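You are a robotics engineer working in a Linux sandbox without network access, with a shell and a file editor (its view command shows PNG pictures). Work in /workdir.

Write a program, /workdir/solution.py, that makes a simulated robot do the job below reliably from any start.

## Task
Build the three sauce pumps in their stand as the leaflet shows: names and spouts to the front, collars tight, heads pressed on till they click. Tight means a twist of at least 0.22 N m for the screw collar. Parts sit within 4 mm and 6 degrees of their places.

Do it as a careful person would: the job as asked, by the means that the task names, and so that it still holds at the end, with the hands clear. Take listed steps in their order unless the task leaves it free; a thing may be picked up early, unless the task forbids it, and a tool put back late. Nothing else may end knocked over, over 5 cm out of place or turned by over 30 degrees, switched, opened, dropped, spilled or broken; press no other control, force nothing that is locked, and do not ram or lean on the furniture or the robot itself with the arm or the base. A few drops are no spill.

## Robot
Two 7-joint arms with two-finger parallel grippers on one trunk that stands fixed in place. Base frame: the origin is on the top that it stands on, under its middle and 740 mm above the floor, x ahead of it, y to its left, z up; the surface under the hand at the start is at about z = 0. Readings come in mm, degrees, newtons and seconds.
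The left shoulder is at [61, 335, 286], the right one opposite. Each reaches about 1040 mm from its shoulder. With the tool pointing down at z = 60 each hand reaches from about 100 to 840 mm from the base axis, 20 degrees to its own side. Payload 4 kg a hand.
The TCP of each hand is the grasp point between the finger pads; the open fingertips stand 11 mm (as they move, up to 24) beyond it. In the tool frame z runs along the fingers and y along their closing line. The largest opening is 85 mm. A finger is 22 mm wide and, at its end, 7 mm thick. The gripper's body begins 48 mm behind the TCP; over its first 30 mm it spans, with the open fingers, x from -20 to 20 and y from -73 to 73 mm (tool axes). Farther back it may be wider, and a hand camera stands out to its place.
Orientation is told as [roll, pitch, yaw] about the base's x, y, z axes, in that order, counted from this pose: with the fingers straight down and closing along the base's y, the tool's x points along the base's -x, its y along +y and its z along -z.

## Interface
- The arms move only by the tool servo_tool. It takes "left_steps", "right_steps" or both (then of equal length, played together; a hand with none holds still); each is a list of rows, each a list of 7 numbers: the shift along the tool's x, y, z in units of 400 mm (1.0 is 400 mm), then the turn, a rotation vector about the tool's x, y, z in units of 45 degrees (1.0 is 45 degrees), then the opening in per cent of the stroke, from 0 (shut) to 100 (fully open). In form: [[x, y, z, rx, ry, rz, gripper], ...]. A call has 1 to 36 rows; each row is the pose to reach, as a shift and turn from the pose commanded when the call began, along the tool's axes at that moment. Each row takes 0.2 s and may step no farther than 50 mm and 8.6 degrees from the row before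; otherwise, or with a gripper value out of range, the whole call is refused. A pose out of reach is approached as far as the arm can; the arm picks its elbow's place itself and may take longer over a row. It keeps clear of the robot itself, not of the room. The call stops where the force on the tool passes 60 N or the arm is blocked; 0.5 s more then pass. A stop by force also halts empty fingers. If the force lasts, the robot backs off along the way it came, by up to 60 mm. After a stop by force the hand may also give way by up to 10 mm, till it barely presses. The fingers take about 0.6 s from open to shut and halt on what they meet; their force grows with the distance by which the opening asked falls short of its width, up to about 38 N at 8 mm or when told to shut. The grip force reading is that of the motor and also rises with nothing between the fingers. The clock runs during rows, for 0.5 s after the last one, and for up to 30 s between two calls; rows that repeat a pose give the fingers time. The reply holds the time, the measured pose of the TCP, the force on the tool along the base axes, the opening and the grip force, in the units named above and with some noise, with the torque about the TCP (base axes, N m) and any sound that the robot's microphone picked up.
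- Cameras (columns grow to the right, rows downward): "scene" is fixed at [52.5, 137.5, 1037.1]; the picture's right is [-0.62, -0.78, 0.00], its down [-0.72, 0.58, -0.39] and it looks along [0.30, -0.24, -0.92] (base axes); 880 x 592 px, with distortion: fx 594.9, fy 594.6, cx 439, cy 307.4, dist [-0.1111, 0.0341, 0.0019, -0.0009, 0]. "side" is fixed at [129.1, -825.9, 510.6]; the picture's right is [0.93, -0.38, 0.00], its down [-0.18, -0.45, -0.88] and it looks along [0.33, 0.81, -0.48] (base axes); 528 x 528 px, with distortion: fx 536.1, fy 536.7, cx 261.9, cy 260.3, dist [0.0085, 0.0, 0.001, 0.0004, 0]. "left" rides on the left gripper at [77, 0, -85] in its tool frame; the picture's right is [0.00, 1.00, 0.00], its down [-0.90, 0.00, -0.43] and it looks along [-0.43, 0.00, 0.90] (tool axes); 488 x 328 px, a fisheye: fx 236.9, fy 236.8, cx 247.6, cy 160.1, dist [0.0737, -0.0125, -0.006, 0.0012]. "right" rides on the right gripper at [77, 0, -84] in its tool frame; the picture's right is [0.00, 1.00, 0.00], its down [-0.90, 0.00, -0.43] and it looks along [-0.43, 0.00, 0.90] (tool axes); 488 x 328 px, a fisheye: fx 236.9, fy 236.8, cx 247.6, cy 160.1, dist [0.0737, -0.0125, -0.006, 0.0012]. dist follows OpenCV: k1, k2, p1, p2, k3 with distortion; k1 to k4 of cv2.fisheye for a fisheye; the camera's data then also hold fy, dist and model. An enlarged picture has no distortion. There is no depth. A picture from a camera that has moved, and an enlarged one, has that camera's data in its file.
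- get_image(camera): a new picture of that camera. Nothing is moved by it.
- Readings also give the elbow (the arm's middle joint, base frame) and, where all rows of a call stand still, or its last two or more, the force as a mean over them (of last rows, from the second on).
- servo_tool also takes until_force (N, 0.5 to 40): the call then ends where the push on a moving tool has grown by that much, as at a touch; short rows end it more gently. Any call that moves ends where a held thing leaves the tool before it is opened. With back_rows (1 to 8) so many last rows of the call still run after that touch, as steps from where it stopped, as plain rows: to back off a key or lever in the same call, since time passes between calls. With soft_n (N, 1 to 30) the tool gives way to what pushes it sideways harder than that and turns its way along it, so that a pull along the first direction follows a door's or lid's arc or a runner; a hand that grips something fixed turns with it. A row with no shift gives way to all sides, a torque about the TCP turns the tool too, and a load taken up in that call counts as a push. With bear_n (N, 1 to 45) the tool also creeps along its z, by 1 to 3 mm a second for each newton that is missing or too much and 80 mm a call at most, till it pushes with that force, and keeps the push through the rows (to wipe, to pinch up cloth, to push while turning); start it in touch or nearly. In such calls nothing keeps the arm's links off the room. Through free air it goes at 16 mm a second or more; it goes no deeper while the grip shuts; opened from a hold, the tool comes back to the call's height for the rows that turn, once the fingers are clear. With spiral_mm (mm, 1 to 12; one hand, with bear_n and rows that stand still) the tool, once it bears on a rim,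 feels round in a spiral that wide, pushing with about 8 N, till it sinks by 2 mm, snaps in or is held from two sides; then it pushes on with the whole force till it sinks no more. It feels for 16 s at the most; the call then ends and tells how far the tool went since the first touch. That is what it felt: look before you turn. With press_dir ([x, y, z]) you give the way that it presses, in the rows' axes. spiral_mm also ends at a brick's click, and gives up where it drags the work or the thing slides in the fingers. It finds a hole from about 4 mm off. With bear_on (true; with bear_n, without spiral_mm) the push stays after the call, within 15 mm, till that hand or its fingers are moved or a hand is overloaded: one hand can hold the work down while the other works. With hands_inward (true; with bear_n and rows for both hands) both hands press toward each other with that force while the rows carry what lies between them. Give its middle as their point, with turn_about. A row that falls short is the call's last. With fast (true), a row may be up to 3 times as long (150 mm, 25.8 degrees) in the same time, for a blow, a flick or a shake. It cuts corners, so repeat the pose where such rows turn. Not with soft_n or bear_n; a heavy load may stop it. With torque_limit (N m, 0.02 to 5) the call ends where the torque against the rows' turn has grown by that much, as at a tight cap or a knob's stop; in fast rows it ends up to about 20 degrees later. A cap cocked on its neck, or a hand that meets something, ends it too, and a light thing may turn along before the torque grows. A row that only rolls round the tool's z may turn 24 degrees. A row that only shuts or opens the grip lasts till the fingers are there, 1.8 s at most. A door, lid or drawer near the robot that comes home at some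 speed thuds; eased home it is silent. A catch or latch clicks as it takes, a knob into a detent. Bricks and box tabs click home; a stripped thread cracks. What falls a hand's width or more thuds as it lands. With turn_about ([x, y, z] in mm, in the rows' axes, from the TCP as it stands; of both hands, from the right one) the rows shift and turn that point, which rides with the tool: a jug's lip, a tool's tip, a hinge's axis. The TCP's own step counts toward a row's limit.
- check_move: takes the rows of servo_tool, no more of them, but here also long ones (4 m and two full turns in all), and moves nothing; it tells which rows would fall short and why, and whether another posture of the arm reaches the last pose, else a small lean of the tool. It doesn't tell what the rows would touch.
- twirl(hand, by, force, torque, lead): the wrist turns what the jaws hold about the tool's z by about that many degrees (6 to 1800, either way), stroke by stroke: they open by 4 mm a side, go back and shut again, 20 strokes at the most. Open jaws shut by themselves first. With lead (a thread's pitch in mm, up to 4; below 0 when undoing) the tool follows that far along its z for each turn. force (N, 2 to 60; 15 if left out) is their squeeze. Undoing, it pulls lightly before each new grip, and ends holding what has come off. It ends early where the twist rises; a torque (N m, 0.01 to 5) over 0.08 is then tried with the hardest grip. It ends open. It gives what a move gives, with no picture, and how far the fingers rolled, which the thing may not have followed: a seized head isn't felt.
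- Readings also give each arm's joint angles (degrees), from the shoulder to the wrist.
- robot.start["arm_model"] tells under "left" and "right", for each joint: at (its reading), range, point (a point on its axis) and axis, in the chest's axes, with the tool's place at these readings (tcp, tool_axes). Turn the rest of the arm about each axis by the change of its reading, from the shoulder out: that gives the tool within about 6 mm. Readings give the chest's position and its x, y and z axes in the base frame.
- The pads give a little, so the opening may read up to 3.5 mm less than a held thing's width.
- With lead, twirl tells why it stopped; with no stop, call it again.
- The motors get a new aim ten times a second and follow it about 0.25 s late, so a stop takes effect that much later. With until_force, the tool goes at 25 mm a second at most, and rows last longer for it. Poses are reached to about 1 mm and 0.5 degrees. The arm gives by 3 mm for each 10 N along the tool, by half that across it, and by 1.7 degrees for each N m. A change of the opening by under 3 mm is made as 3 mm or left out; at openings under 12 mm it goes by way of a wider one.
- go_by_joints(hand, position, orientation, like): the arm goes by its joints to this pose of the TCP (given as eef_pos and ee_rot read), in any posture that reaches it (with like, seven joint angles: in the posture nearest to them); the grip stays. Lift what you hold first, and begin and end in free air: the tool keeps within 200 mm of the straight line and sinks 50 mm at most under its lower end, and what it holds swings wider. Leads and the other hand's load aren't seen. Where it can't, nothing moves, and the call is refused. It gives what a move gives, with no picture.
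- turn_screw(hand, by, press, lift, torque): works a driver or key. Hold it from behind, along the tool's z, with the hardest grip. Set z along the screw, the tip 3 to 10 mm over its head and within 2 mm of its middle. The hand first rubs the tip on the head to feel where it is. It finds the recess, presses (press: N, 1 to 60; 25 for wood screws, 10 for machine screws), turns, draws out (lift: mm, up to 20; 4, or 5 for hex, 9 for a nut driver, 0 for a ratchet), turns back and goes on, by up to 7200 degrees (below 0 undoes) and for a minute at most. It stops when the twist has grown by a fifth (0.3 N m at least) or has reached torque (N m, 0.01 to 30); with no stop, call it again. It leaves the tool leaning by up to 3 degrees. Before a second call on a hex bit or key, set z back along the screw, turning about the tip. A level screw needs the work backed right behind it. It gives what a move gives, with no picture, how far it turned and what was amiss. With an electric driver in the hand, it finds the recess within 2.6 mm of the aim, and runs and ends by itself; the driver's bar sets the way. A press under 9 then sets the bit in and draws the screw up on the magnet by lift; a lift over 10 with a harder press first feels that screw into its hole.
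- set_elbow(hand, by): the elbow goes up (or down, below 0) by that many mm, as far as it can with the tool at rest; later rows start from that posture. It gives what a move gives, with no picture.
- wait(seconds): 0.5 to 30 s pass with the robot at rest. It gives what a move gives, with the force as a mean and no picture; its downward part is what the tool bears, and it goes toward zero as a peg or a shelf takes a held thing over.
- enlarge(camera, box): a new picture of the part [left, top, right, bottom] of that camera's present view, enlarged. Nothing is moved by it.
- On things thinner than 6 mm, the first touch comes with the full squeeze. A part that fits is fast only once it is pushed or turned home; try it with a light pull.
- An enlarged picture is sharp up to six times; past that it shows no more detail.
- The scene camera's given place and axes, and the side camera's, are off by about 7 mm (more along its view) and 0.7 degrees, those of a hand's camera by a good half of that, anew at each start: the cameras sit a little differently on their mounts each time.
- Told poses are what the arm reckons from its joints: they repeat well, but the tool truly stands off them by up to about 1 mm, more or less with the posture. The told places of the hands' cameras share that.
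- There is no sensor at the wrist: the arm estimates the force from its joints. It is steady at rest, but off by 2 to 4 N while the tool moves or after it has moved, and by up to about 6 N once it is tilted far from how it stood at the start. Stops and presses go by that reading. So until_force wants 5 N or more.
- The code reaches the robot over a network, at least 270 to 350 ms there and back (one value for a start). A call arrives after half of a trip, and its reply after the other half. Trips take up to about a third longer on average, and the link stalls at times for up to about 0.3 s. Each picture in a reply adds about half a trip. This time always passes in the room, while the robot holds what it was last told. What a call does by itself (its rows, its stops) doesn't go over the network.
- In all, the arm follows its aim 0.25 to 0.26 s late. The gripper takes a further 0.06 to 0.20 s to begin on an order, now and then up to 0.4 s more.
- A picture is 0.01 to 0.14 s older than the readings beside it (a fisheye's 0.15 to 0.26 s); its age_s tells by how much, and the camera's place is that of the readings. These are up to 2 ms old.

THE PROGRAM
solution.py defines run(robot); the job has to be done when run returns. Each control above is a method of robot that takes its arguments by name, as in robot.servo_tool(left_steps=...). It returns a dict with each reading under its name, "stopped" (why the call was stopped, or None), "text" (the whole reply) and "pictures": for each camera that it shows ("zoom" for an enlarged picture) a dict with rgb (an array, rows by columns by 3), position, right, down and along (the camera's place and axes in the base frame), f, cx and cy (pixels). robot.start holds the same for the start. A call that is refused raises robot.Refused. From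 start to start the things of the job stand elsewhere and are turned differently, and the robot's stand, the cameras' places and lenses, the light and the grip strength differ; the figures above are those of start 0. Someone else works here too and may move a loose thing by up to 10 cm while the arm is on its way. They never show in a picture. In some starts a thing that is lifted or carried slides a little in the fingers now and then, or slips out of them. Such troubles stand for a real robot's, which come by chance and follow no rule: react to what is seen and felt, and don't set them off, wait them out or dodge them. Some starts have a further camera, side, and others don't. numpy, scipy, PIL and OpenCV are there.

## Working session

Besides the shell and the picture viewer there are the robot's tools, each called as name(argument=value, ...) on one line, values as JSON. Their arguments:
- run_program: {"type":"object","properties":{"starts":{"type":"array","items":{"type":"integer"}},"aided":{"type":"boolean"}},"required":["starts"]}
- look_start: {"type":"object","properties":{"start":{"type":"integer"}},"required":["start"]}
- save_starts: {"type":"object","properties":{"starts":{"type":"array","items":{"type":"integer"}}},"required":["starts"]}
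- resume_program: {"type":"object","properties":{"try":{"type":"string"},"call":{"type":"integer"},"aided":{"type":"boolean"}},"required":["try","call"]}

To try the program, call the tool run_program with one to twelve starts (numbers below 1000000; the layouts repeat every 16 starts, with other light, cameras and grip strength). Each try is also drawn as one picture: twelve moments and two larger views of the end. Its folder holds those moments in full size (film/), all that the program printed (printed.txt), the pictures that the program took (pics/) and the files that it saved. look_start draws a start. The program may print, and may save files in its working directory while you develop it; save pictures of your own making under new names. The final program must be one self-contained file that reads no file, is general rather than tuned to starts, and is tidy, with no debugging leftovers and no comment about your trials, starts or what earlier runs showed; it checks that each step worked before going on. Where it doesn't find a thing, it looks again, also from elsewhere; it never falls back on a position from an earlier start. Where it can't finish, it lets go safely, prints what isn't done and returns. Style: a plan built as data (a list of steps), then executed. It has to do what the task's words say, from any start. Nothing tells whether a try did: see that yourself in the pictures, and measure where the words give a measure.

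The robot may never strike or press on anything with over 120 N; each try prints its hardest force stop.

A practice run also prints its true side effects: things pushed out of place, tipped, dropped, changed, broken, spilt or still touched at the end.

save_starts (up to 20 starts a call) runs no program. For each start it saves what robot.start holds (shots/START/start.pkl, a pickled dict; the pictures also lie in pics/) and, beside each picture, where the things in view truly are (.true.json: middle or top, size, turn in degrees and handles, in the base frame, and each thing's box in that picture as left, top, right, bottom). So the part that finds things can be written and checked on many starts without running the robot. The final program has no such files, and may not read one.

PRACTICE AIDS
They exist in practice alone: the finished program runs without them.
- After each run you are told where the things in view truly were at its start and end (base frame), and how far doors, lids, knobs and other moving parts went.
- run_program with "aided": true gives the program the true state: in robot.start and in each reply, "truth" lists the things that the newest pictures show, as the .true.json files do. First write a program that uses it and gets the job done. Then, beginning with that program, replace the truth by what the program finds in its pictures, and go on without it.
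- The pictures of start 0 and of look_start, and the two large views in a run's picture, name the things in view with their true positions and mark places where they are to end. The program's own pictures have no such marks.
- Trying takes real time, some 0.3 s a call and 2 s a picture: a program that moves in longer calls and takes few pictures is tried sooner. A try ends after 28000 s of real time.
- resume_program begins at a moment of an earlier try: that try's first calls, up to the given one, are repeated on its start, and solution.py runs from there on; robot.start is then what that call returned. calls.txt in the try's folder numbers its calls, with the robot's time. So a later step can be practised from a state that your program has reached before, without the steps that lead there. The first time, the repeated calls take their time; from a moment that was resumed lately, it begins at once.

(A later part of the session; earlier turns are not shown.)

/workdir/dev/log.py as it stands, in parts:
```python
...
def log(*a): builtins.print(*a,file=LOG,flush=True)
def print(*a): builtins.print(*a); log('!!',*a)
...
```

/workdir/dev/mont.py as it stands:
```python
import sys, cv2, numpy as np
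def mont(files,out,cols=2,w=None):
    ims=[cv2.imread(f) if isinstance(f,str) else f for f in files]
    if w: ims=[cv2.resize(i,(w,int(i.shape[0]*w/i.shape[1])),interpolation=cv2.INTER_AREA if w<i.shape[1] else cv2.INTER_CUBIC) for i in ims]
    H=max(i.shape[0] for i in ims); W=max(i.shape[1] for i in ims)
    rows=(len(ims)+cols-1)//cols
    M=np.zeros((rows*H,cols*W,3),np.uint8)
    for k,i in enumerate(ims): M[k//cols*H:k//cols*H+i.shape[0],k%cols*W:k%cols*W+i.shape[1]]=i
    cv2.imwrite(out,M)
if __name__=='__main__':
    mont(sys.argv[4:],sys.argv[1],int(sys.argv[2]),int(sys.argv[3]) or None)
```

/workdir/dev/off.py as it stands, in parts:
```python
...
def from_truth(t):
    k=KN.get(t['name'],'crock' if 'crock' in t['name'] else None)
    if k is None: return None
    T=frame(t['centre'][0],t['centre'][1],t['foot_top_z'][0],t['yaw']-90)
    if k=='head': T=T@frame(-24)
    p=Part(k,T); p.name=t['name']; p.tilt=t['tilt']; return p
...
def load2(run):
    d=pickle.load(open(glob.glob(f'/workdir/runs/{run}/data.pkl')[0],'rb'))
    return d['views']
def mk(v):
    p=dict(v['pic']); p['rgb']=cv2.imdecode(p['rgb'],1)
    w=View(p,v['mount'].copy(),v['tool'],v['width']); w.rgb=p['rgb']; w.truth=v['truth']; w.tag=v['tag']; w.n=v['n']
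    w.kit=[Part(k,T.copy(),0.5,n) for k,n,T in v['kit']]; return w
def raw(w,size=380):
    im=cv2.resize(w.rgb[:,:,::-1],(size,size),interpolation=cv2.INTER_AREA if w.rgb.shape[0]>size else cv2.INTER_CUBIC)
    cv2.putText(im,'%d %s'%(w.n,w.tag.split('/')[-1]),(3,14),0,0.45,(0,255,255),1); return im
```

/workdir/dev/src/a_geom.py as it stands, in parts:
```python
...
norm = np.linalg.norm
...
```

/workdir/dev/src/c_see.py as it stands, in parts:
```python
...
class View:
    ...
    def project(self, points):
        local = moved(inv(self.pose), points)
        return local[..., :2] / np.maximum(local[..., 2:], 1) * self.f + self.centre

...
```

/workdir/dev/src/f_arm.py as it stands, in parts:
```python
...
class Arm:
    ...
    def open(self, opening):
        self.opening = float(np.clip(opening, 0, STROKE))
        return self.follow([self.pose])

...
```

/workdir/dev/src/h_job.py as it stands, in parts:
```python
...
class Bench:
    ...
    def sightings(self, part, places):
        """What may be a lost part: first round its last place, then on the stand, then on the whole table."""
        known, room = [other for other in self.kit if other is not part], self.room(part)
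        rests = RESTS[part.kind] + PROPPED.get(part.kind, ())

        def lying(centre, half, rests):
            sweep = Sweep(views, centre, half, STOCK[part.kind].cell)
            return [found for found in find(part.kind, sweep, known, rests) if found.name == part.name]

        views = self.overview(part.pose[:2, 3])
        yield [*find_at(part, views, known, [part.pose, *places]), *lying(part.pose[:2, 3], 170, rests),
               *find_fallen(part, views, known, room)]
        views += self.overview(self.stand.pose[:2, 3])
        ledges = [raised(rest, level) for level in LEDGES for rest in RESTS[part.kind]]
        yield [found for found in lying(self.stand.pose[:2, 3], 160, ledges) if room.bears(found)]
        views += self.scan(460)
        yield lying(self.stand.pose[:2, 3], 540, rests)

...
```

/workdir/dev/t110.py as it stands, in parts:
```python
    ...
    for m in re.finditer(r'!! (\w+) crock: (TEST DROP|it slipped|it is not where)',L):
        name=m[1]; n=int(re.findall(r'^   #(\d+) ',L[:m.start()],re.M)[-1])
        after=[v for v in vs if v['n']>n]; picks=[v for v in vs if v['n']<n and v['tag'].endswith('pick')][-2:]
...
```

run_program(starts=[145,148,106,111,119,130], aided=true)

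```text
start 145: the program ran to its end; ended at 3245 s after 1067 calls; force stops 0; side effects: none; picture: runs/042_start145/film.png
truly, at the start (base frame, mm): pump stand middle [414.0, -355.0, 13.0], turned 90.0 degrees; steak crock middle [472.0, -163.0, 39.0], turned -30.0 degrees; pump barrel middle [201.0, -782.0, 45.0], turned 117.0 degrees; pump plunger middle [359.0, -695.0, 30.0], turned -90.0 degrees; chili crock middle [615.0, -105.0, 39.0], turned -2.0 degrees; pump barrel middle [560.0, -684.0, 45.0], turned -79.0 degrees; pump plunger middle [425.0, -695.0, 30.0], turned -90.0 degrees; mustard crock middle [480.0, -37.0, 39.0], turned 7.0 degrees; pump barrel middle [244.0, -626.0, 45.0], turned -131.0 degrees; pump plunger middle [491.0, -694.0, 30.0], turned -90.0 degrees; drip pan middle [145.0, -463.0, 9.0], turned -155.0 degrees; screw collar middle [384.0, -125.0, 9.0], turned -73.0 degrees; pump head middle [320.0, -555.0, 11.0], turned 164.0 degrees; screw collar middle [304.0, -247.0, 9.0], turned 88.0 degrees; pump head middle [399.0, -574.0, 11.0], turned -108.0 degrees; screw collar middle [228.0, -148.0, 9.0], turned -53.0 degrees
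truly, at the end (base frame, mm): 
steak crock: it slipped from the fingers
steak crock: TEST DROP 7 of 19 at [22. 96. 56.]
 RESULT steak crock True
chili crock: it slipped from the fingers
chili crock: TEST DROP 14 of 26 at [10. 95. 56.]
 RESULT chili crock True
mustard crock: TEST DROP 6 of 16 at [  4. 215.  46.]
mustard crock: TEST DROP 12 of 20 at [-12. 100.  70.]
mustard crock: it slipped from the fingers
mustard crock: it slipped from the fingers
 RESULT mustard crock True
drip pan: the fingers did not close on it
drip pan: it lies otherwise than it seemed
drip pan: TEST DROP 8 of 19 at [ 74. 125.  49.]
drip pan: TEST DROP 11 of 17 at [67. 73. 43.]
drip pan: TEST DROP 9 of 30 at [ 48.  66. 121.]
drip pan: no hand can take it as it lies
drip pan: no hand can take it as it lies
 RESULT drip pan False

start 148: the program ran to its end; ended at 937 s after 341 calls; force stops 0; side effects: none; picture: runs/042_start148/film.png
truly, at the start (base frame, mm): pump stand middle [380.0, -45.0, 13.0], turned -97.0 degrees; steak crock middle [437.0, 248.0, 39.0], turned 113.0 degrees; pump barrel middle [148.0, -401.0, 45.0], turned 137.0 degrees; pump plunger middle [285.0, -328.0, 30.0], turned -86.0 degrees; chili crock middle [122.0, -71.0, 39.0], turned -173.0 degrees; pump barrel middle [438.0, -429.0, 47.0], turned 10.0 degrees; pump plunger middle [350.0, -323.0, 30.0], turned -86.0 degrees; mustard crock middle [552.0, 278.0, 39.0], turned 170.0 degrees; pump barrel middle [233.0, -387.0, 45.0], turned 71.0 degrees; pump plunger middle [416.0, -318.0, 30.0], turned -86.0 degrees; drip pan middle [222.0, -53.0, 9.0], turned -100.0 degrees; screw collar middle [411.0, 163.0, 9.0], turned -107.0 degrees; pump head middle [186.0, -220.0, 11.0],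 turned -81.0 degrees; screw collar middle [115.0, 47.0, 9.0], turned -165.0 degrees; pump head middle [295.0, -258.0, 11.0], turned -94.0 degrees; screw collar middle [297.0, 202.0, 9.0], turned -122.0 degrees
truly, at the end (base frame, mm): pump stand middle [380.0, -45.0, 13.0], turned -97.0 degrees; steak crock middle [418.0, 39.0, 47.0], turned -97.0 degrees; pump barrel middle [148.0, -401.0, 45.0], turned 137.0 degrees; pump plunger middle [285.0, -328.0, 30.0], turned -86.0 degrees; chili crock middle [406.0, -48.0, 47.0], turned -97.0 degrees; pump barrel middle [438.0, -429.0, 47.0], turned 10.0 degrees; pump plunger middle [350.0, -323.0, 30.0], turned -86.0 degrees; mustard crock middle [552.0, 278.0, 39.0], turned 170.0 degrees; pump barrel middle [233.0, -387.0, 45.0], turned 71.0 degrees; pump plunger middle [416.0, -318.0, 30.0], turned -86.0 degrees; drip pan middle [222.0, -53.0, 9.0], turned -100.0 degrees; screw collar middle [411.0, 163.0, 9.0], turned -107.0 degrees; pump head middle [186.0, -220.0, 11.0], turned -81.0 degrees; screw collar middle [115.0, 47.0, 9.0], turned -165.0 degrees; pump head middle [295.0, -258.0, 11.0], turned -94.0 degrees; screw collar middle [297.0, 202.0, 9.0], turned -122.0 degrees
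steak crock: TEST DROP 2 of 22 at [ -21. -275.   46.]
steak crock: TEST DROP 19 of 22 at [-27. -69.  56.]
 RESULT steak crock True
chili crock: its name can't be made out where it stood
chili crock: TEST DROP 21 of 24 at [-27.  26.  57.]
chili crock: TEST DROP 19 of 22 at [-26.  44.  56.]
 RESULT chili crock True
mustard crock: the left arm finds no clear way
mustard crock: the left arm finds no clear way
mustard crock: the left arm finds no clear way
mustard crock: the left arm finds no clear way
mustard crock: the left arm finds no clear way
 RESULT mustard crock False
drip pan: the left arm finds no clear way
drip pan: the left arm finds no clear way
drip pan: the left arm finds no clear way
drip pan: the left arm finds no clear way
drip pan: the left arm finds no clear way
drip pan: the left arm finds no clear way
drip pan: the left arm finds no clear way
 RESULT drip pan False
end: the left arm finds no clear way
end: the left arm finds no clear way
end: the left arm finds no clear way
end: the left arm finds no clear way
end: the left arm finds no clear way
end: the left arm finds no clear way
end: the left arm finds no clear way

start 106: the program ran to its end; ended at 4703 s after 1581 calls; force stops 0; side effects: none; picture: runs/042_start106/film.png
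truly, at the start (base frame, mm): pump stand middle [395.0, -400.0, 13.0], turned -94.0 degrees; steak crock middle [484.0, -87.0, 39.0], turned -54.0 degrees; pump barrel middle [244.0, -490.0, 45.0], turned -66.0 degrees; pump plunger middle [339.0, -689.0, 30.0], turned -86.0 degrees; chili crock middle [386.0, -201.0, 39.0], turned -69.0 degrees; pump barrel middle [346.0, -805.0, 45.0], turned 72.0 degrees; pump plunger middle [405.0, -684.0, 30.0], turned -86.0 degrees; mustard crock middle [355.0, -30.0, 39.0], turned -166.0 degrees; pump barrel middle [606.0, -728.0, 45.0], turned -90.0 degrees; pump plunger middle [471.0, -679.0, 30.0], turned -86.0 degrees; drip pan middle [172.0, -403.0, 9.0], turned 93.0 degrees; screw collar middle [387.0, -119.0, 9.0], turned -72.0 degrees; pump head middle [245.0, -585.0, 11.0], turned 27.0 degrees; screw collar middle [255.0, -233.0, 9.0], turned 27.0 degrees; pump head middle [328.0, -593.0, 11.0], turned -73.0 degrees; screw collar middle [156.0, -136.0, 9.0], turned -56.0 degrees
truly, at the end (base frame, mm): pump stand middle [395.0, -400.0, 13.0], turned -94.0 degrees; steak crock middle [453.0, -215.0, 28.0], turned 25.0 degrees; pump barrel middle [399.0, -161.0, 13.0], turned 101.0 degrees; pump plunger middle [339.0, -689.0, 30.0], turned -86.0 degrees; chili crock middle [471.0, -372.0, 54.0], turned -90.0 degrees; pump barrel middle [346.0, -805.0, 45.0], turned 72.0 degrees; pump plunger middle [405.0, -684.0, 30.0], turned -86.0 degrees; mustard crock middle [414.0, -491.0, 47.0], turned -94.0 degrees; pump barrel middle [606.0, -728.0, 45.0], turned -90.0 degrees; pump plunger middle [471.0, -679.0, 30.0], turned -86.0 degrees; drip pan middle [281.0, -373.0, 19.0], turned -88.0 degrees; screw collar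 middle [392.0, -115.0, 9.0], turned -71.0 degrees; pump head middle [245.0, -585.0, 11.0], turned 27.0 degrees; screw collar middle [249.0, -202.0, 9.0], turned 18.0 degrees; pump head middle [328.0, -593.0, 11.0], turned -73.0 degrees; screw collar middle [156.0, -136.0, 9.0], turned -56.0 degrees
steak crock: TEST DROP 14 of 20 at [ -34. -105.   59.]
steak crock: it is nowhere to be seen
steak crock: it is nowhere to be seen
steak crock: it is nowhere to be seen
steak crock: it is nowhere to be seen
 RESULT steak crock False
chili crock: TEST DROP 8 of 17 at [ 49. -63.  87.]
chili crock: TEST DROP 14 of 18 at [-26. -29.  87.]
chili crock: no hand can take it as it lies
chili crock: no hand can take it as it lies
chili crock: no hand can take it as it lies
 RESULT chili crock False
mustard crock: TEST DROP 24 of 29 at [22. 53. 56.]
mustard crock: no hand can take it as it lies
mustard crock: TEST DROP 21 of 46 at [  52. -111.   73.]
mustard crock: it does not come to lie handily
 RESULT mustard crock True
drip pan: TEST DROP 38 of 40 at [ 64. -22.  44.]
drip pan: it is nowhere to be seen
drip pan: it is nowhere to be seen
drip pan: it is nowhere to be seen
drip pan: it is nowhere to be seen
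drip pan: it is nowhere to be seen
drip pan: it is nowhere to be seen
 RESULT drip pan False

start 111: the program ran to its end; ended at 3251 s after 1078 calls; force stops 0; side effects: none; picture: runs/042_start111/film.png
truly, at the start (base frame, mm): pump stand middle [435.0, 35.0, 13.0], turned -97.0 degrees; steak crock middle [507.0, 300.0, 39.0], turned 38.0 degrees; pump barrel middle [284.0, -265.0, 45.0], turned -28.0 degrees; pump plunger middle [375.0, -266.0, 30.0], turned -98.0 degrees; chili crock middle [218.0, 97.0, 39.0], turned 72.0 degrees; pump barrel middle [595.0, -302.0, 45.0], turned -130.0 degrees; pump plunger middle [440.0, -275.0, 30.0], turned -98.0 degrees; mustard crock middle [206.0, 317.0, 39.0], turned -151.0 degrees; pump barrel middle [438.0, -404.0, 45.0], turned 160.0 degrees; pump plunger middle [506.0, -284.0, 30.0], turned -98.0 degrees; drip pan middle [202.0, -90.0, 9.0], turned -174.0 degrees; screw collar middle [410.0, 231.0, 9.0], turned -66.0 degrees; pump head middle [228.0, -157.0, 11.0], turned -87.0 degrees; screw collar middle [246.0, 193.0, 9.0], turned -75.0 degrees; pump head middle [388.0, -198.0, 11.0], turned -109.0 degrees; screw collar middle [331.0, 273.0, 9.0], turned -57.0 degrees
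truly, at the end (base frame, mm): pump stand middle [435.0, 35.0, 13.0], turned -97.0 degrees; steak crock middle [472.0, 120.0, 47.0], turned -97.0 degrees; pump barrel middle [284.0, -265.0, 45.0], turned -28.0 degrees; pump plunger middle [375.0, -266.0, 30.0], turned -98.0 degrees; chili crock middle [462.0, 33.0, 47.0], turned -97.0 degrees; pump barrel middle [595.0, -302.0, 45.0], turned -130.0 degrees; pump plunger middle [440.0, -275.0, 30.0], turned -98.0 degrees; mustard crock middle [451.0, -55.0, 47.0], turned -96.0 degrees; pump barrel middle [438.0, -404.0, 45.0], turned 160.0 degrees; pump plunger middle [506.0, -284.0, 30.0], turned -98.0 degrees; drip pan middle [397.0, 41.0, 15.0], turned 83.0 degrees; screw collar middle [410.0, 231.0, 9.0], turned -66.0 degrees; pump head middle [228.0, -157.0, 11.0], turned -87.0 degrees; screw collar middle [246.0, 193.0, 9.0], turned -75.0 degrees; pump head middle [388.0, -198.0, 11.0], turned -109.0 degrees; screw collar middle [331.0, 273.0, 9.0], turned -57.0 degrees
steak crock: it slipped from the fingers
steak crock: TEST DROP 3 of 21 at [ -42. -241.   30.]
 RESULT steak crock True
chili crock: TEST DROP 6 of 25 at [155. -24.  30.]
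chili crock: TEST DROP 5 of 19 at [112.  -5.  43.]
 RESULT chili crock True
mustard crock: its name can't be made out where it stood
mustard crock: TEST DROP 7 of 12 at [ 9. 82. 69.]
mustard crock: TEST DROP 22 of 23 at [-26.  81.  52.]
 RESULT mustard crock True
drip pan: TEST DROP 12 of 18 at [88. 33. 56.]
drip pan: it does not come to lie handily
drip pan: TEST DROP 3 of 21 at [155. 125.  49.]
drip pan: TEST DROP 9 of 13 at [74. 12. 44.]
 RESULT drip pan True

start 119: the program ran to its end; ended at 2215 s after 734 calls; force stops 0; side effects: none; picture: runs/042_start119/film.png
truly, at the start (base frame, mm): pump stand middle [376.0, -459.0, 13.0], turned -89.0 degrees; steak crock middle [466.0, -113.0, 39.0], turned 70.0 degrees; pump barrel middle [137.0, -446.0, 45.0], turned 2.0 degrees; pump plunger middle [289.0, -733.0, 30.0], turned -92.0 degrees; chili crock middle [333.0, -274.0, 39.0], turned -79.0 degrees; pump barrel middle [198.0, -773.0, 45.0], turned 55.0 degrees; pump plunger middle [355.0, -735.0, 30.0], turned -92.0 degrees; mustard crock middle [427.0, -250.0, 39.0], turned -54.0 degrees; pump barrel middle [519.0, -807.0, 45.0], turned -27.0 degrees; pump plunger middle [421.0, -737.0, 30.0], turned -92.0 degrees; drip pan middle [231.0, -481.0, 9.0], turned -87.0 degrees; screw collar middle [332.0, -139.0, 9.0], turned -102.0 degrees; pump head middle [221.0, -660.0, 11.0], turned -107.0 degrees; screw collar middle [226.0, -243.0, 9.0], turned -96.0 degrees; pump head middle [328.0, -639.0, 11.0], turned -73.0 degrees; screw collar middle [141.0, -228.0, 9.0], turned -66.0 degrees
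truly, at the end (base frame, mm): pump stand middle [376.0, -459.0, 13.0], turned -89.0 degrees; steak crock middle [400.0, -371.0, 47.0], turned -89.0 degrees; pump barrel middle [137.0, -446.0, 45.0], turned 2.0 degrees; pump plunger middle [289.0, -733.0, 30.0], turned -92.0 degrees; chili crock middle [290.0, -470.0, 35.0], turned -88.0 degrees; pump barrel middle [198.0, -773.0, 45.0], turned 55.0 degrees; pump plunger middle [355.0, -735.0, 30.0], turned -92.0 degrees; mustard crock middle [405.0, -546.0, 47.0], turned -89.0 degrees; pump barrel middle [519.0, -807.0, 45.0], turned -27.0 degrees; pump plunger middle [421.0, -737.0, 30.0], turned -92.0 degrees; drip pan middle [326.0, -381.0, 58.0], turned -100.0 degrees; screw collar middle [228.0, -69.0, 9.0], turned -51.0 degrees; pump head middle [221.0, -660.0, 11.0], turned -107.0 degrees; screw collar middle [226.0, -243.0, 9.0], turned -96.0 degrees; pump head middle [328.0, -639.0, 11.0], turned -73.0 degrees; screw collar middle [141.0, -228.0, 9.0], turned -66.0 degrees
steak crock: TEST DROP 2 of 32 at [ -97. -319.   33.]
steak crock: TEST DROP 22 of 29 at [ -34. -137.  108.]
 RESULT steak crock True
chili crock: TEST DROP 5 of 18 at [  23. -140.  116.]
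chili crock: TEST DROP 11 of 18 at [-11. -45. 116.]
chili crock: no hand can take it as it lies
chili crock: no hand can take it as it lies
chili crock: no hand can take it as it lies
 RESULT chili crock False
mustard crock: TEST DROP 9 of 21 at [-28. -80. 115.]
mustard crock: the fingers did not close on it
mustard crock: TEST DROP 25 of 30 at [-29. 106.  57.]
 RESULT mustard crock True
drip pan: TEST DROP 12 of 12 at [ 65. -45.  91.]
drip pan: no hand can take it as it lies
drip pan: no hand can take it as it lies
drip pan: no hand can take it as it lies
drip pan: no hand can take it as it lies
drip pan: no hand can take it as it lies
drip pan: no hand can take it as it lies
 RESULT drip pan False

start 130: the program ran to its end; ended at 2499 s after 837 calls; force stops 0; side effects: none; picture: runs/042_start130/film.png
truly, at the start (base frame, mm): pump stand middle [454.0, -32.0, 13.0], turned -88.0 degrees; steak crock middle [382.0, 345.0, 39.0], turned 70.0 degrees; pump barrel middle [229.0, -153.0, 45.0], turned 167.0 degrees; pump plunger middle [367.0, -275.0, 30.0], turned -83.0 degrees; chili crock middle [313.0, 79.0, 39.0], turned -63.0 degrees; pump barrel middle [607.0, -299.0, 45.0], turned 168.0 degrees; pump plunger middle [433.0, -267.0, 30.0], turned -83.0 degrees; mustard crock middle [427.0, 177.0, 39.0], turned 149.0 degrees; pump barrel middle [604.0, -370.0, 45.0], turned -39.0 degrees; pump plunger middle [498.0, -258.0, 30.0], turned -83.0 degrees; drip pan middle [151.0, 41.0, 9.0], turned 94.0 degrees; screw collar middle [461.0, 267.0, 9.0], turned 96.0 degrees; pump head middle [311.0, -136.0, 11.0], turned -106.0 degrees; screw collar middle [323.0, 209.0, 9.0], turned 33.0 degrees; pump head middle [388.0, -203.0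, 11.0], turned -97.0 degrees; screw collar middle [240.0, 249.0, 9.0], turned -84.0 degrees
truly, at the end (base frame, mm): pump stand middle [454.0, -32.0, 13.0], turned -88.0 degrees; steak crock middle [477.0, 58.0, 47.0], turned -88.0 degrees; pump barrel middle [229.0, -153.0, 45.0], turned 167.0 degrees; pump plunger middle [367.0, -275.0, 30.0], turned -83.0 degrees; chili crock middle [480.0, -31.0, 47.0], turned -89.0 degrees; pump barrel middle [607.0, -299.0, 45.0], turned 168.0 degrees; pump plunger middle [433.0, -267.0, 30.0], turned -83.0 degrees; mustard crock middle [484.0, -118.0, 47.0], turned -88.0 degrees; pump barrel middle [604.0, -370.0, 45.0], turned -39.0 degrees; pump plunger middle [498.0, -258.0, 30.0], turned -83.0 degrees; drip pan middle [358.0, -40.0, 17.0], turned -74.0 degrees; screw collar middle [461.0, 267.0, 9.0], turned 96.0 degrees; pump head middle [288.0, -183.0, 11.0], turned -97.0 degrees; screw collar middle [323.0, 209.0, 9.0], turned 33.0 degrees; pump head middle [388.0, -203.0, 11.0], turned -97.0 degrees; screw collar middle [240.0, 249.0, 9.0], turned -84.0 degrees
steak crock: TEST DROP 16 of 31 at [   9. -199.  109.]
steak crock: it is nowhere to be seen
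steak crock: TEST DROP 9 of 19 at [  21. -214.   46.]
 RESULT steak crock True
chili crock: TEST DROP 14 of 14 at [-26.  10.  51.]
chili crock: TEST DROP 4 of 7 at [-27. -43. 116.]
 RESULT chili crock True
mustard crock: TEST DROP 22 of 23 at [-26. 101.  50.]
mustard crock: TEST DROP 11 of 23 at [125.  58.  48.]
 RESULT mustard crock True
drip pan: TEST DROP 13 of 32 at [156. -79.  44.]
drip pan: TEST DROP 15 of 24 at [ 69. -18. 116.]
drip pan: no hand can take it as it lies
drip pan: no hand can take it as it lies
drip pan: no hand can take it as it lies
drip pan: no hand can take it as it lies
drip pan: TEST DROP 5 of 8 at [65. 16. 45.]
 RESULT drip pan False
```

```bash
cd /workdir/dev; L=../runs/042_start148/log.txt; n=$(grep -n 'no clear way' $L | head -1 | cut -d: -f1); sed -n "$((n-14)),$((n+8))p" $L | cut -c1-250; grep '^kit \(stand\|leaflet\)' $L; cat src/d_kin.py
```

```text
   #334 l find_name servo 20  t 916 [484.  257.  109.9] [-0.2 -0.1 18.6] F [1.6 0.8 0.1] w 85.2 q [  3  31 -10 106   7  43 145] 
   #335 picture 126 f 767
  refit find_name 1 True mustard [552.1 278.3   0. ] yaw 81.9 lean 0.0 sc 0.68 | true-est [-0.1 -0.3  0. ] dyaw -2 tilt 0 z [0.0, 78.0]
  strokes 0.044
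   #336 l find_name servo 22  t 922 [536.6 312.8 292.6] [  0.   -0.1 170.9] F [ 0.9 -0.2 -1.1] w 85.2 q [ 23  26  33  80 -14  79  19] 
   #337 l find_name servo 15  t 927 [566.2 346.4 110. ] [  -0.2    0.1 -101.7] F [-0.3  0.   0.9] w 85.2 q [ 26  45  47  91 -36  60 -46] 
   #338 l find_name set_e  {'by': 300} t 929 [566.6 346.4 110.4] [  -0.1    0.2 -101.7] F [-0.9 -0.4  0.2] w 85.2 q [  3  38   8  90  -6  52 -71] 
   #339 picture 127 f 831
  refit find_name 1 True mustard [551.7 276.8   0. ] yaw 80.4 lean 0.0 sc 0.73 | true-est [0.3 1.2 0. ] dyaw -0 tilt 0 z [0.0, 78.0]
  strokes 0.326
   #340 l find_name servo 23  t 936 [574.1 258.  119.3] [  0.5  -0.4 138.2] F [-1.  -0.6  1. ] w 85.2 q [ -1  40 -14  86  11  56  25] 
   #341 picture 128 f 783
  refit find_name 1 True mustard [550.8 278.4   0. ] yaw 80.3 lean 0.0 sc 0.78 | true-est [ 1.2 -0.4  0. ] dyaw -0 tilt 0 z [0.0, 78.0]
  strokes 0.029
  setback the left arm finds no clear way
  setback the left arm finds no clear way
  setback the left arm finds no clear way
  named True mustard [550.8 278.4   0. ] yaw 80.3 lean 0.0 sc 0.78 | true-est [ 1.2 -0.4  0. ] dyaw -0 tilt 0 z [0.0, 78.0]
  way left cost 29 lean 0 turn 0
  setback the left arm finds no clear way
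  setback the left arm finds no clear way
  setback the left arm finds no clear way
  setback the left arm finds no clear way
kit stand [379.5 -44.8   0. ] yaw 172.8 lean 0.0 sc 0.73 | true-est [ 0.5 -0.2  0. ] dyaw 0 tilt 0 z [0.0, 26.0]
kit leaflet [490.1 -69.6   0. ] yaw -179.8 lean 0.0 sc 0.68


# ---------------------------------------------------------------------------- kinematics

SHOULDER = {"left": np.array([60.0, 330.0, 285.8]), "right": np.array([60.0, -330.0, 285.8])}
JOINT_SIGNS = {"left": np.array([-1, 1, 1, 1, 1, 1, 1]), "right": np.array([1, 1, -1, 1, -1, 1, -1])}
UPPER_ARM, FOREARM, HAND = 420.8, 314.4, 309.5
UPPER_ARM_LEAN = 12.0  # an upper arm that stands steeper than this tends to twist in long moves
JOINT_RANGE = np.array([[-150, 150], [-40, 110], [-90, 90], [14, 142], [-120, 120], [12, 113],
                        [-166, 166]])
PARKED_ARM = {"left": ("right", (0.28, -0.1, 0.95)), "right": ("left", (0.28, 0.1, 0.95))}
ARM_GAP = 103.0  # a wrist gets no nearer than this to the axis of the other, parked upper arm


def wrists_of(poses):
    poses = np.reshape(poses, (-1, 4, 4))
    return poses[:, :3, 3] - HAND * poses[:, :3, 2]


def posture(side, poses):
    """Joint angles that reach tool poses with the elbow straight above the arm's line."""
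    poses = np.reshape(poses, (-1, 4, 4))
    wrist = wrists_of(poses) - SHOULDER[side]
    reach = norm(wrist, axis=1)
    swing = np.arctan2(wrist[:, 1], wrist[:, 0])
    bend = np.arccos(np.clip((reach ** 2 - UPPER_ARM ** 2 - FOREARM ** 2)
                             / (2 * UPPER_ARM * FOREARM), -1, 1))
    lift = np.arccos(wrist[:, 2] / reach) - np.arctan2(FOREARM * np.sin(bend),
                                                       UPPER_ARM + FOREARM * np.cos(bend))
    forearm = Rotation.from_euler("ZY", np.c_[swing, lift + bend]).as_matrix()
    hand = forearm.transpose(0, 2, 1) @ poses[:, :3, :3]
    return np.degrees(np.c_[swing, lift, 0 * lift, bend, np.arctan2(hand[:, 1, 2], hand[:, 0, 2]),
                            np.arccos(np.clip(hand[:, 2, 2], -1, 1)),
                            np.arctan2(-hand[:, 2, 1], hand[:, 2, 0])])


def ease(side, poses):
    """For each tool pose, how many degrees the tightest joint has to spare; fewer close to the other arm."""
    joints, (other, axis) = posture(side, poses), PARKED_ARM[side]
    gap = norm(np.cross(wrists_of(poses) - SHOULDER[other], axis), axis=1) - ARM_GAP
    return np.c_[joints - JOINT_RANGE[:, 0], JOINT_RANGE[:, 1] - joints, gap / 3].min(axis=1)


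def around(side, bearing, radius, height, turn=90):
    """A tool pose that points down, in polar coordinates about a shoulder."""
    return frame(*SHOULDER[side][:2], yaw=bearing) @ frame(radius, 0, height, turn) @ DOWN


def polar(side, pose):
    """A tool pose as bearing, radius, height, lean (two numbers) and unwrapped wrist roll."""
    x, y = pose[:2, 3] - SHOULDER[side][:2]
    bearing = np.degrees(np.arctan2(y, x))
    local = frame(yaw=-bearing) @ pose
    lean = unit(np.cross([0, 0, -1], local[:3, 2])) * (180 - lean_of(local))
    roll = -yaw_of(twist([0, 0, 0, *-lean]) @ local @ DOWN) + 180
    wrist = posture(side, pose)[0, 6]
    return np.array([bearing, np.hypot(x, y), pose[2, 3], *lean[:2], wrist + wrap(roll - wrist)])


def from_polar(side, values):
    bearing, radius, height, lean_x, lean_y, roll = values
    return (frame(*SHOULDER[side][:2], yaw=bearing) @ twist([radius, 0, height, lean_x, lean_y, 0])
            @ frame(yaw=180 - roll) @ DOWN)


def between(start, goal, step=40.0, turn=7.5):
    """Poses along the straight line to a goal, without the start."""
    motion = motion_of(inv(start) @ goal)
    count = int(max(1, np.ceil(norm(motion[:3]) / step), np.ceil(norm(motion[3:]) / turn)))
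    return [start @ twist(motion * (i + 1) / count) for i in range(count)]
```

```bash
cd /workdir/dev; cat > t118.py <<'EOF'
from off import *
import re
ims=[]
for r,steps in (('145',['drip pan']),('106',['steak crock','chili crock','drip pan']),('119',['chili crock','drip pan']),('130',['drip pan'])):
    vs=load2('042_start'+r); L=open(f'../runs/042_start{r}/log.txt').read()
    for s in steps:
        i=[m.start() for m in re.finditer('!! %s: (no hand|it is nowhere)'%s,L)][0]; i=L.rindex('TEST DROP',0,i)
        n=int(re.findall(r'^   #(\d+) ',L[:i],re.M)[-1])
        ov=[v for v in vs if v['n']>n and 'overview' in v['tag']][:6]
        t=[t for v in ov for t in v['truth'] or [] if t['name']==s][-1]
        print(r,s,n,{k:t[k] for k in ('centre','yaw','tilt','foot_top_z','size')})
        W=sorted((mk(v) for v in ov),key=lambda w:norm(w.project(np.array(t['centre']))-w.size/2))[:3]
        ims+=[raw(w,320) for w in W]
mont(ims,'o.png',6)
EOF
timeout 500 python t118.py
```

```text
145 drip pan 899 {'centre': [515.0, -284.0, 15.0], 'yaw': 83.0, 'tilt': 159, 'foot_top_z': [0.0, 30.0], 'size': [250.0, 38.0, 18.0]}
106 steak crock 99 {'centre': [459.0, -233.0, 53.0], 'yaw': -22.0, 'tilt': 45, 'foot_top_z': [-2.0, 109.0], 'size': [56.0, 56.0, 78.0]}
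106 chili crock 447 {'centre': [470.0, -372.0, 54.0], 'yaw': -90.0, 'tilt': 91, 'foot_top_z': [25.0, 83.0], 'size': [56.0, 56.0, 78.0]}
106 drip pan 1015 {'centre': [301.0, -369.0, 19.0], 'yaw': -93.0, 'tilt': 87, 'foot_top_z': [-1.0, 38.0], 'size': [250.0, 38.0, 18.0]}
119 chili crock 256 {'centre': [264.0, -476.0, 40.0], 'yaw': -69.0, 'tilt': 177, 'foot_top_z': [-1.0, 81.0], 'size': [56.0, 56.0, 78.0]}
119 drip pan 538 {'centre': [326.0, -381.0, 58.0], 'yaw': -100.0, 'tilt': 23, 'foot_top_z': [0.0, 115.0], 'size': [250.0, 38.0, 18.0]}
130 drip pan 642 {'centre': [380.0, -10.0, 45.0], 'yaw': -50.0, 'tilt': 17, 'foot_top_z': [0.0, 91.0], 'size': [250.0, 38.0, 18.0]}
```

View /workdir/dev/o.png

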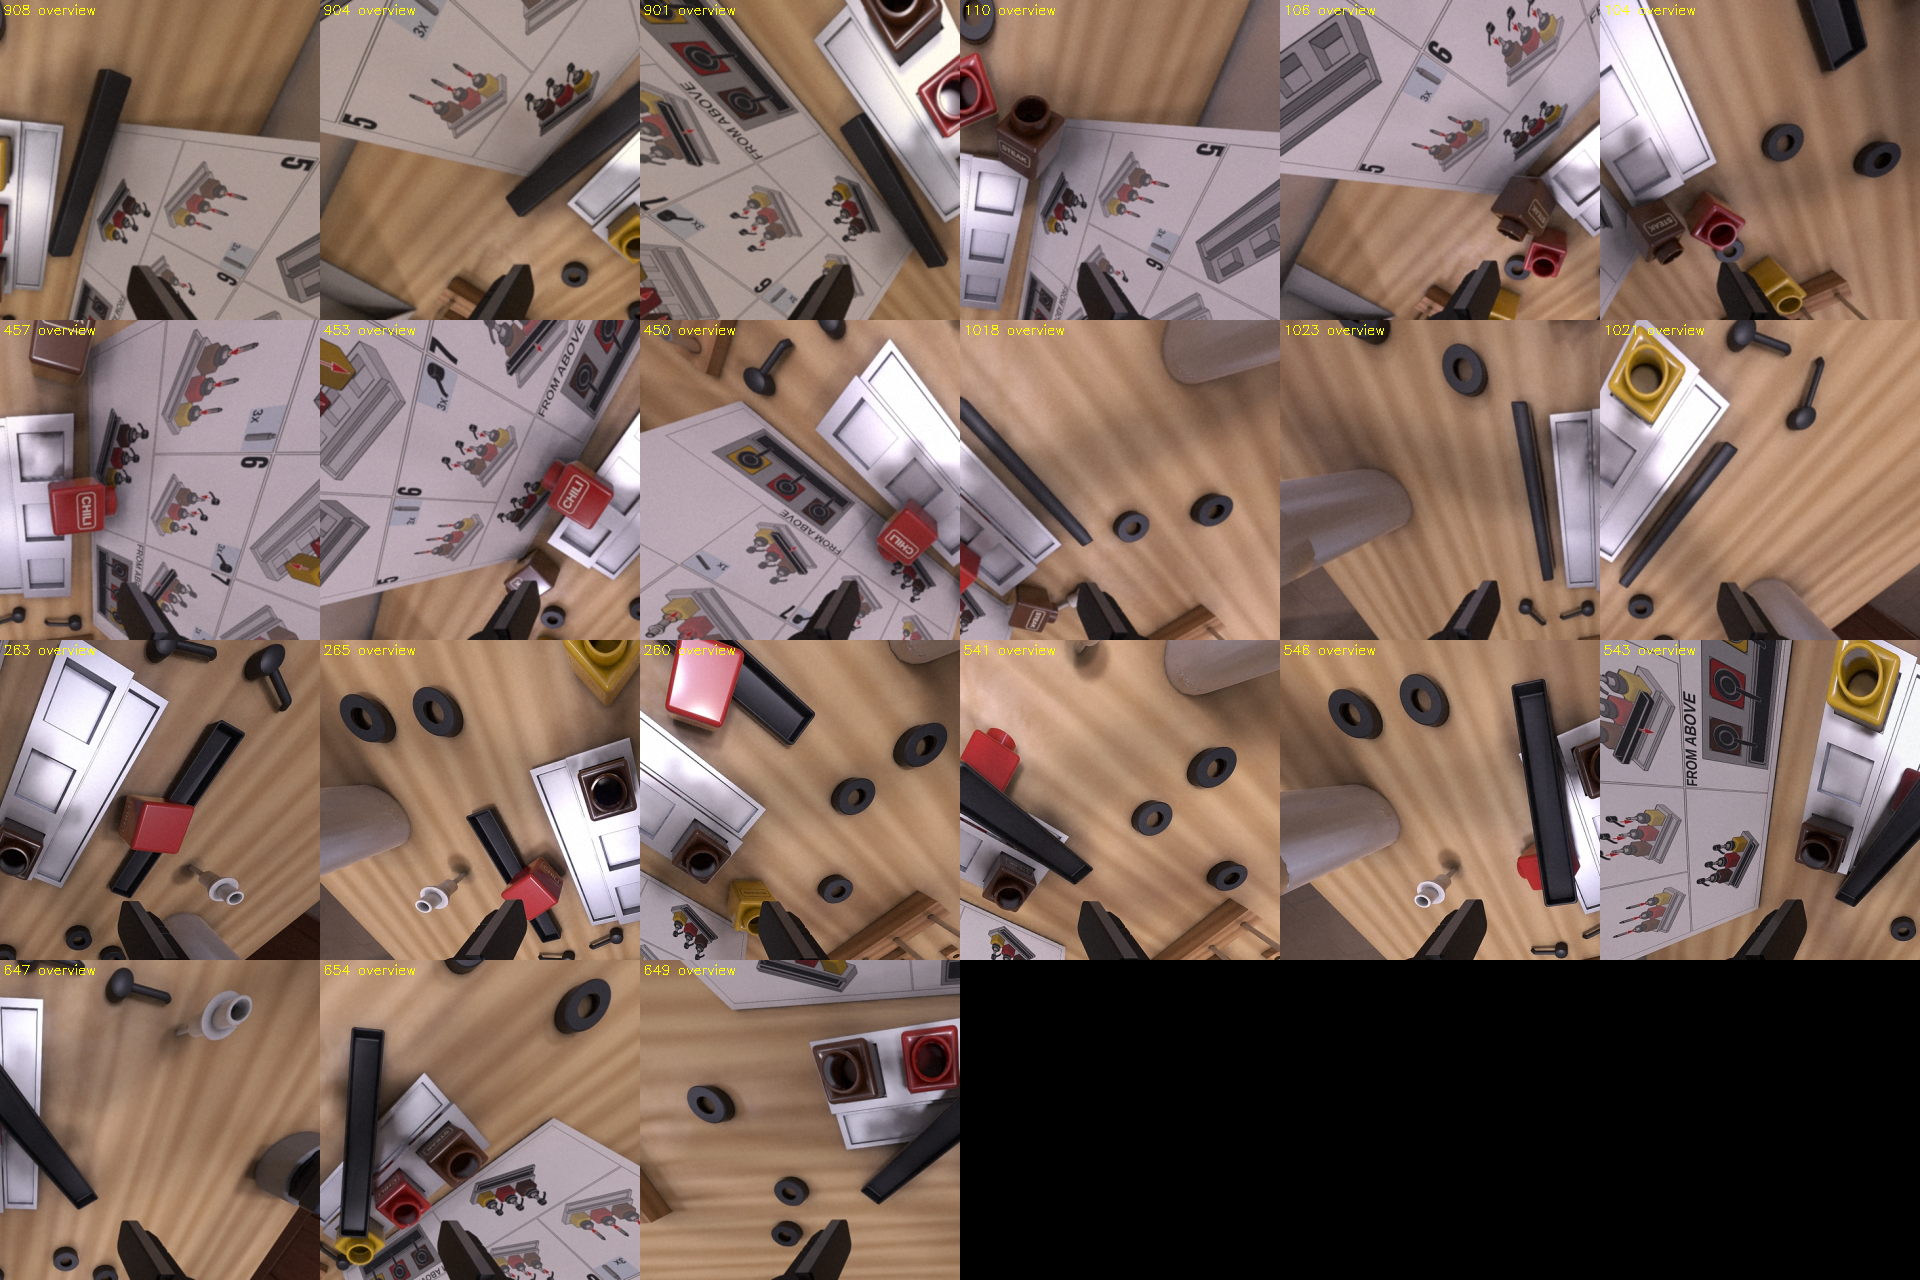

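```bash
cd /workdir; ls dev | head -100; wc -l dev/src/*.py; cat dev/mk.sh; cat dev/src/e_room.py
```

```text
a.txt
app.py
b.txt
bad0.pkl
bad1.pkl
badA0.pkl
badA1.pkl
cases.pkl
crocks.pkl
e.py
e1.py
e100.py
e101.py
e102.py
e103.py
e104.py
e2.py
e3.py
e4.py
e5.py
e6.py
e7.py
e8.py
ed.py
hem.pkl
kin.py
kits.pkl
lib0.py
log.py
m1.py
m2.py
mk.sh
mont.py
o.png
o1.txt
o2.png
o2.txt
o_025_start108.png
o_027_start73.png
off.py
offjob.py
p1.py
p2.py
pans.pkl
r104.txt
r111.txt
r113.txt
r122.txt
res.py
res2.py
shades.pkl
show.py
solution_v10.py
solution_v11.py
solution_v12.py
solution_v9.py
src
src_v10
src_v10b
src_v11
src_v12
src_v9
state.py
t1.py
t10.py
t100.py
t101.py
t102.py
t103.py
t104.py
t105.py
t106.py
t107.py
t108.py
t109.py
t11.py
t110.py
t111.py
t112.py
t113.py
t114.py
t115.py
t116.py
t117.py
t118.py
t12.py
t13.py
t14.py
t15.py
t16.py
t17.py
t18.py
t19.py
t2.py
t20.py
t21.py
t22.py
t23.py
t24.py
t25.py
   67 dev/src/a_geom.py
  209 dev/src/b_model.py
  184 dev/src/c_see.py
   83 dev/src/c_seek.py
  208 dev/src/c_sfind.py
   70 dev/src/d_kin.py
  113 dev/src/e_room.py
  176 dev/src/f_arm.py
  143 dev/src/g_hold.py
  726 dev/src/h_job.py
 1979 total
cd /workdir && cat dev/src/*.py "$@" > solution.py && python3 -m py_compile solution.py && wc -l solution.py


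# --------------------------------------------------------------------------- free space

class Room:
    """A map of how high things stand. Ground beyond the kit may hold things of unknown shape."""

    CELL, CORNER, SIZE = 2.0, np.array([-300.0, -1200.0]), (700, 1150)
    MARGINS = (1, 2, 4, 8, 14)
    STRANGE_HEIGHT, LEAFLET_HEIGHT, LEAFLET_DEPTH, WALL_DEPTH = 180.0, 275.0, 140.0, 188.0
    ROBOT = (rod(72, 0, 400, place=(60, 330)), rod(72, 0, 400, place=(60, -330)), Solid(90, 75, 0, 400, 45))

    def __init__(self, parts, worktop):
        ground = np.stack(np.indices(self.SIZE), -1) * self.CELL + self.CORNER
        height, robot = np.zeros((2, *self.SIZE), np.float32)
        for part in parts:
            points = part.cloud(1.4)
            np.maximum.at(height, self.cells(points), points[:, 2])
        robot[self.cells(cloud_of(self.ROBOT, 5))] = self.ROBOT[0].z1
        robot = cv2.morphologyEx(robot, cv2.MORPH_CLOSE, np.ones((5, 5)))
        self.from_robot = self.distance_to(robot > 0) - self.distance_to(robot == 0)
        leaflet = next((part.pose for part in parts if part.kind == "leaflet"), None)
        if leaflet is None:
            height = np.maximum(height, self.LEAFLET_HEIGHT)
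            self.depth = self.beyond = np.zeros(self.SIZE, np.float32)
        else:
            self.depth = (leaflet[:2, 3] - ground) @ leaflet[:2, 0]
            inside = np.zeros(self.SIZE, np.uint8)
            kit = np.vstack([worktop, *(part.cloud(100) for part in parts if part.kind == "stand" or not len(worktop))])
            cv2.fillConvexPoly(inside, cv2.convexHull(np.int32(np.c_[self.cells(kit)][:, ::-1])), 1)
            self.beyond = self.distance_to(inside)
        self.strange = np.where(self.depth > 0, self.LEAFLET_HEIGHT, self.STRANGE_HEIGHT)
        discs = (cv2.getStructuringElement(cv2.MORPH_ELLIPSE, (m | 1, m | 1)) for m in self.MARGINS)
        wall = np.float32(2000) * (self.depth > self.WALL_DEPTH - self.MARGINS[-1])
        self.heights = [np.maximum(cv2.dilate(height, disc), wall) for disc in discs]
        self.ground = cv2.erode(height, np.ones((5, 5)))

    def distance_to(self, cells):
        return cv2.distanceTransform(np.uint8(cells == 0), cv2.DIST_L2, 3) * self.CELL

    def space(self, spots):
        """How far spots on the table are from the nearest thing, and from unknown ground."""
        return self.distance_to((self.heights[0] > 0) | (self.beyond > 40) | (self.from_robot < 0))[self.cells(spots)]

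    def cells(self, points):
        index = np.clip(np.rint((points[..., :2] - self.CORNER) / self.CELL), 0, np.subtract(self.SIZE, 1))
        return index[..., 0].astype(int), index[..., 1].astype(int)

    def gap(self, points):
        """The widest of the margins that all points keep from known things; 0 if they touch."""
        cells = self.cells(points)
        return max([m for m, height in zip(self.MARGINS, self.heights)
                    if (points[..., 2] > height[cells] + 1.5).all() and self.from_robot[cells].min() > 0], default=0)

    def fall(self, points):
        """How far the points can sink together till one of them rests on something. They may brush a wall."""
        return (points[..., 2] - self.ground[self.cells(points)]).min(axis=-1)

    def bears(self, part):
        return -6 - part.solids[0].fillet < self.fall(part.cloud(3)) < 9

    def risk(self, points):
        """How far the points reach out over unknown ground, toward the wall or toward the robot."""
        cells = self.cells(points)
        return max((self.beyond[cells] * (points[..., 2] < self.strange[cells])).max(),
                   2 * (self.depth[cells].max() - self.LEAFLET_DEPTH), 2 * (35 - self.from_robot[cells].min()))

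    def lift(self, points):
        """How far the points have to be raised to pass well over everything."""
        cells = self.cells(points)
        floor = np.maximum(self.heights[-1][cells], (self.beyond[cells] > 60) * self.strange[cells])
        return (floor + 14 - points[..., 2]).max(axis=-1)


def paths(side, start, goal):
    """Some ways over the table from one tool pose to another, the plainest first."""
    ends = polar(side, start), polar(side, goal)
    span = np.abs(ends[1] - ends[0])
    count = 2 * int(max(np.hypot(span[1], np.radians(span[0]) * max(ends[0][1], ends[1][1])) / 42,
                        np.hypot(abs((ends[1] - ends[0])[[0, 5]] @ [1, -1]), norm(span[3:5])) / 8) + 1)
    share = np.linspace(0, 1, count + 1)
    midway = np.minimum(1, 4 * np.minimum(share, 1 - share))
    arc = ends[0] + np.outer(share, ends[1] - ends[0])
    chord, tucked, bowed = arc.copy(), arc.copy(), arc.copy()
    x, y = (start[:2, 3] + np.outer(share, (goal - start)[:2, 3]) - SHOULDER[side][:2]).T
    for values, ahead in ((chord, x), (bowed, x + midway * (290 - x))):
        values[:, 0], values[:, 1] = np.degrees(np.arctan2(y, ahead)), np.hypot(ahead, y)
    tucked[:, 1] += midway * (360 - arc[:, 1])
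    for turning in (share, np.clip(2 * share - 0.5, 0, 1), np.minimum(2 * share, 1), np.maximum(2 * share - 1, 0)):
        for values in (chord, arc, tucked, bowed):
            values[:, 3:] = ends[0][3:] + np.outer(turning, (ends[1] - ends[0])[3:])
            yield np.array([from_polar(side, row) for row in values])


def route(side, start, goal, room, body, extra, lowest, step):
    """Tool poses from start to goal: up, over as low as is clear, and down. None if there is no way."""
    options = []
    for detour, poses in enumerate(paths(side, start, goal)):
        points = np.array([moved(pose, body) for pose in poses])
        need = np.maximum(poses[:, 2, 3] + room.lift(points) + extra, lowest)
        apart = np.abs(np.subtract.outer(*[np.arange(len(poses))] * 2))
        need = np.r_[start[2, 3], (need - 30 * np.maximum(apart - 1, 0)).max(1), goal[2, 3]]
        poses[:, 2, 3] = np.minimum(np.maximum.accumulate(need), np.maximum.accumulate(need[::-1])[::-1])[1:-1]
        spare, aloof = ease(side, poses).min(), room.from_robot[room.cells(points)].min(axis=1)
        if spare > min(0, ease(side, start)[0]) - 3 and aloof.min() > min(8, aloof[0], aloof[-1]) - 4:
            steep, squeeze = max(UPPER_ARM_LEAN - posture(side, poses)[:, 1].min(), 0), max(35 - aloof.min(), 0)
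            options.append((poses[:, 2, 3].max() + 12 * detour + 3 * squeeze + 5 * steep - 3 * min(spare, 10),
                            detour, poses))
    if not options:
        return None
    corners = [start, *min(options)[2][::2], goal]
    return [pose for a, b in zip(corners, corners[1:]) if norm(motion_of(inv(a) @ b)) > 0.5
            for pose in between(a, b, step, 8.4)]
```

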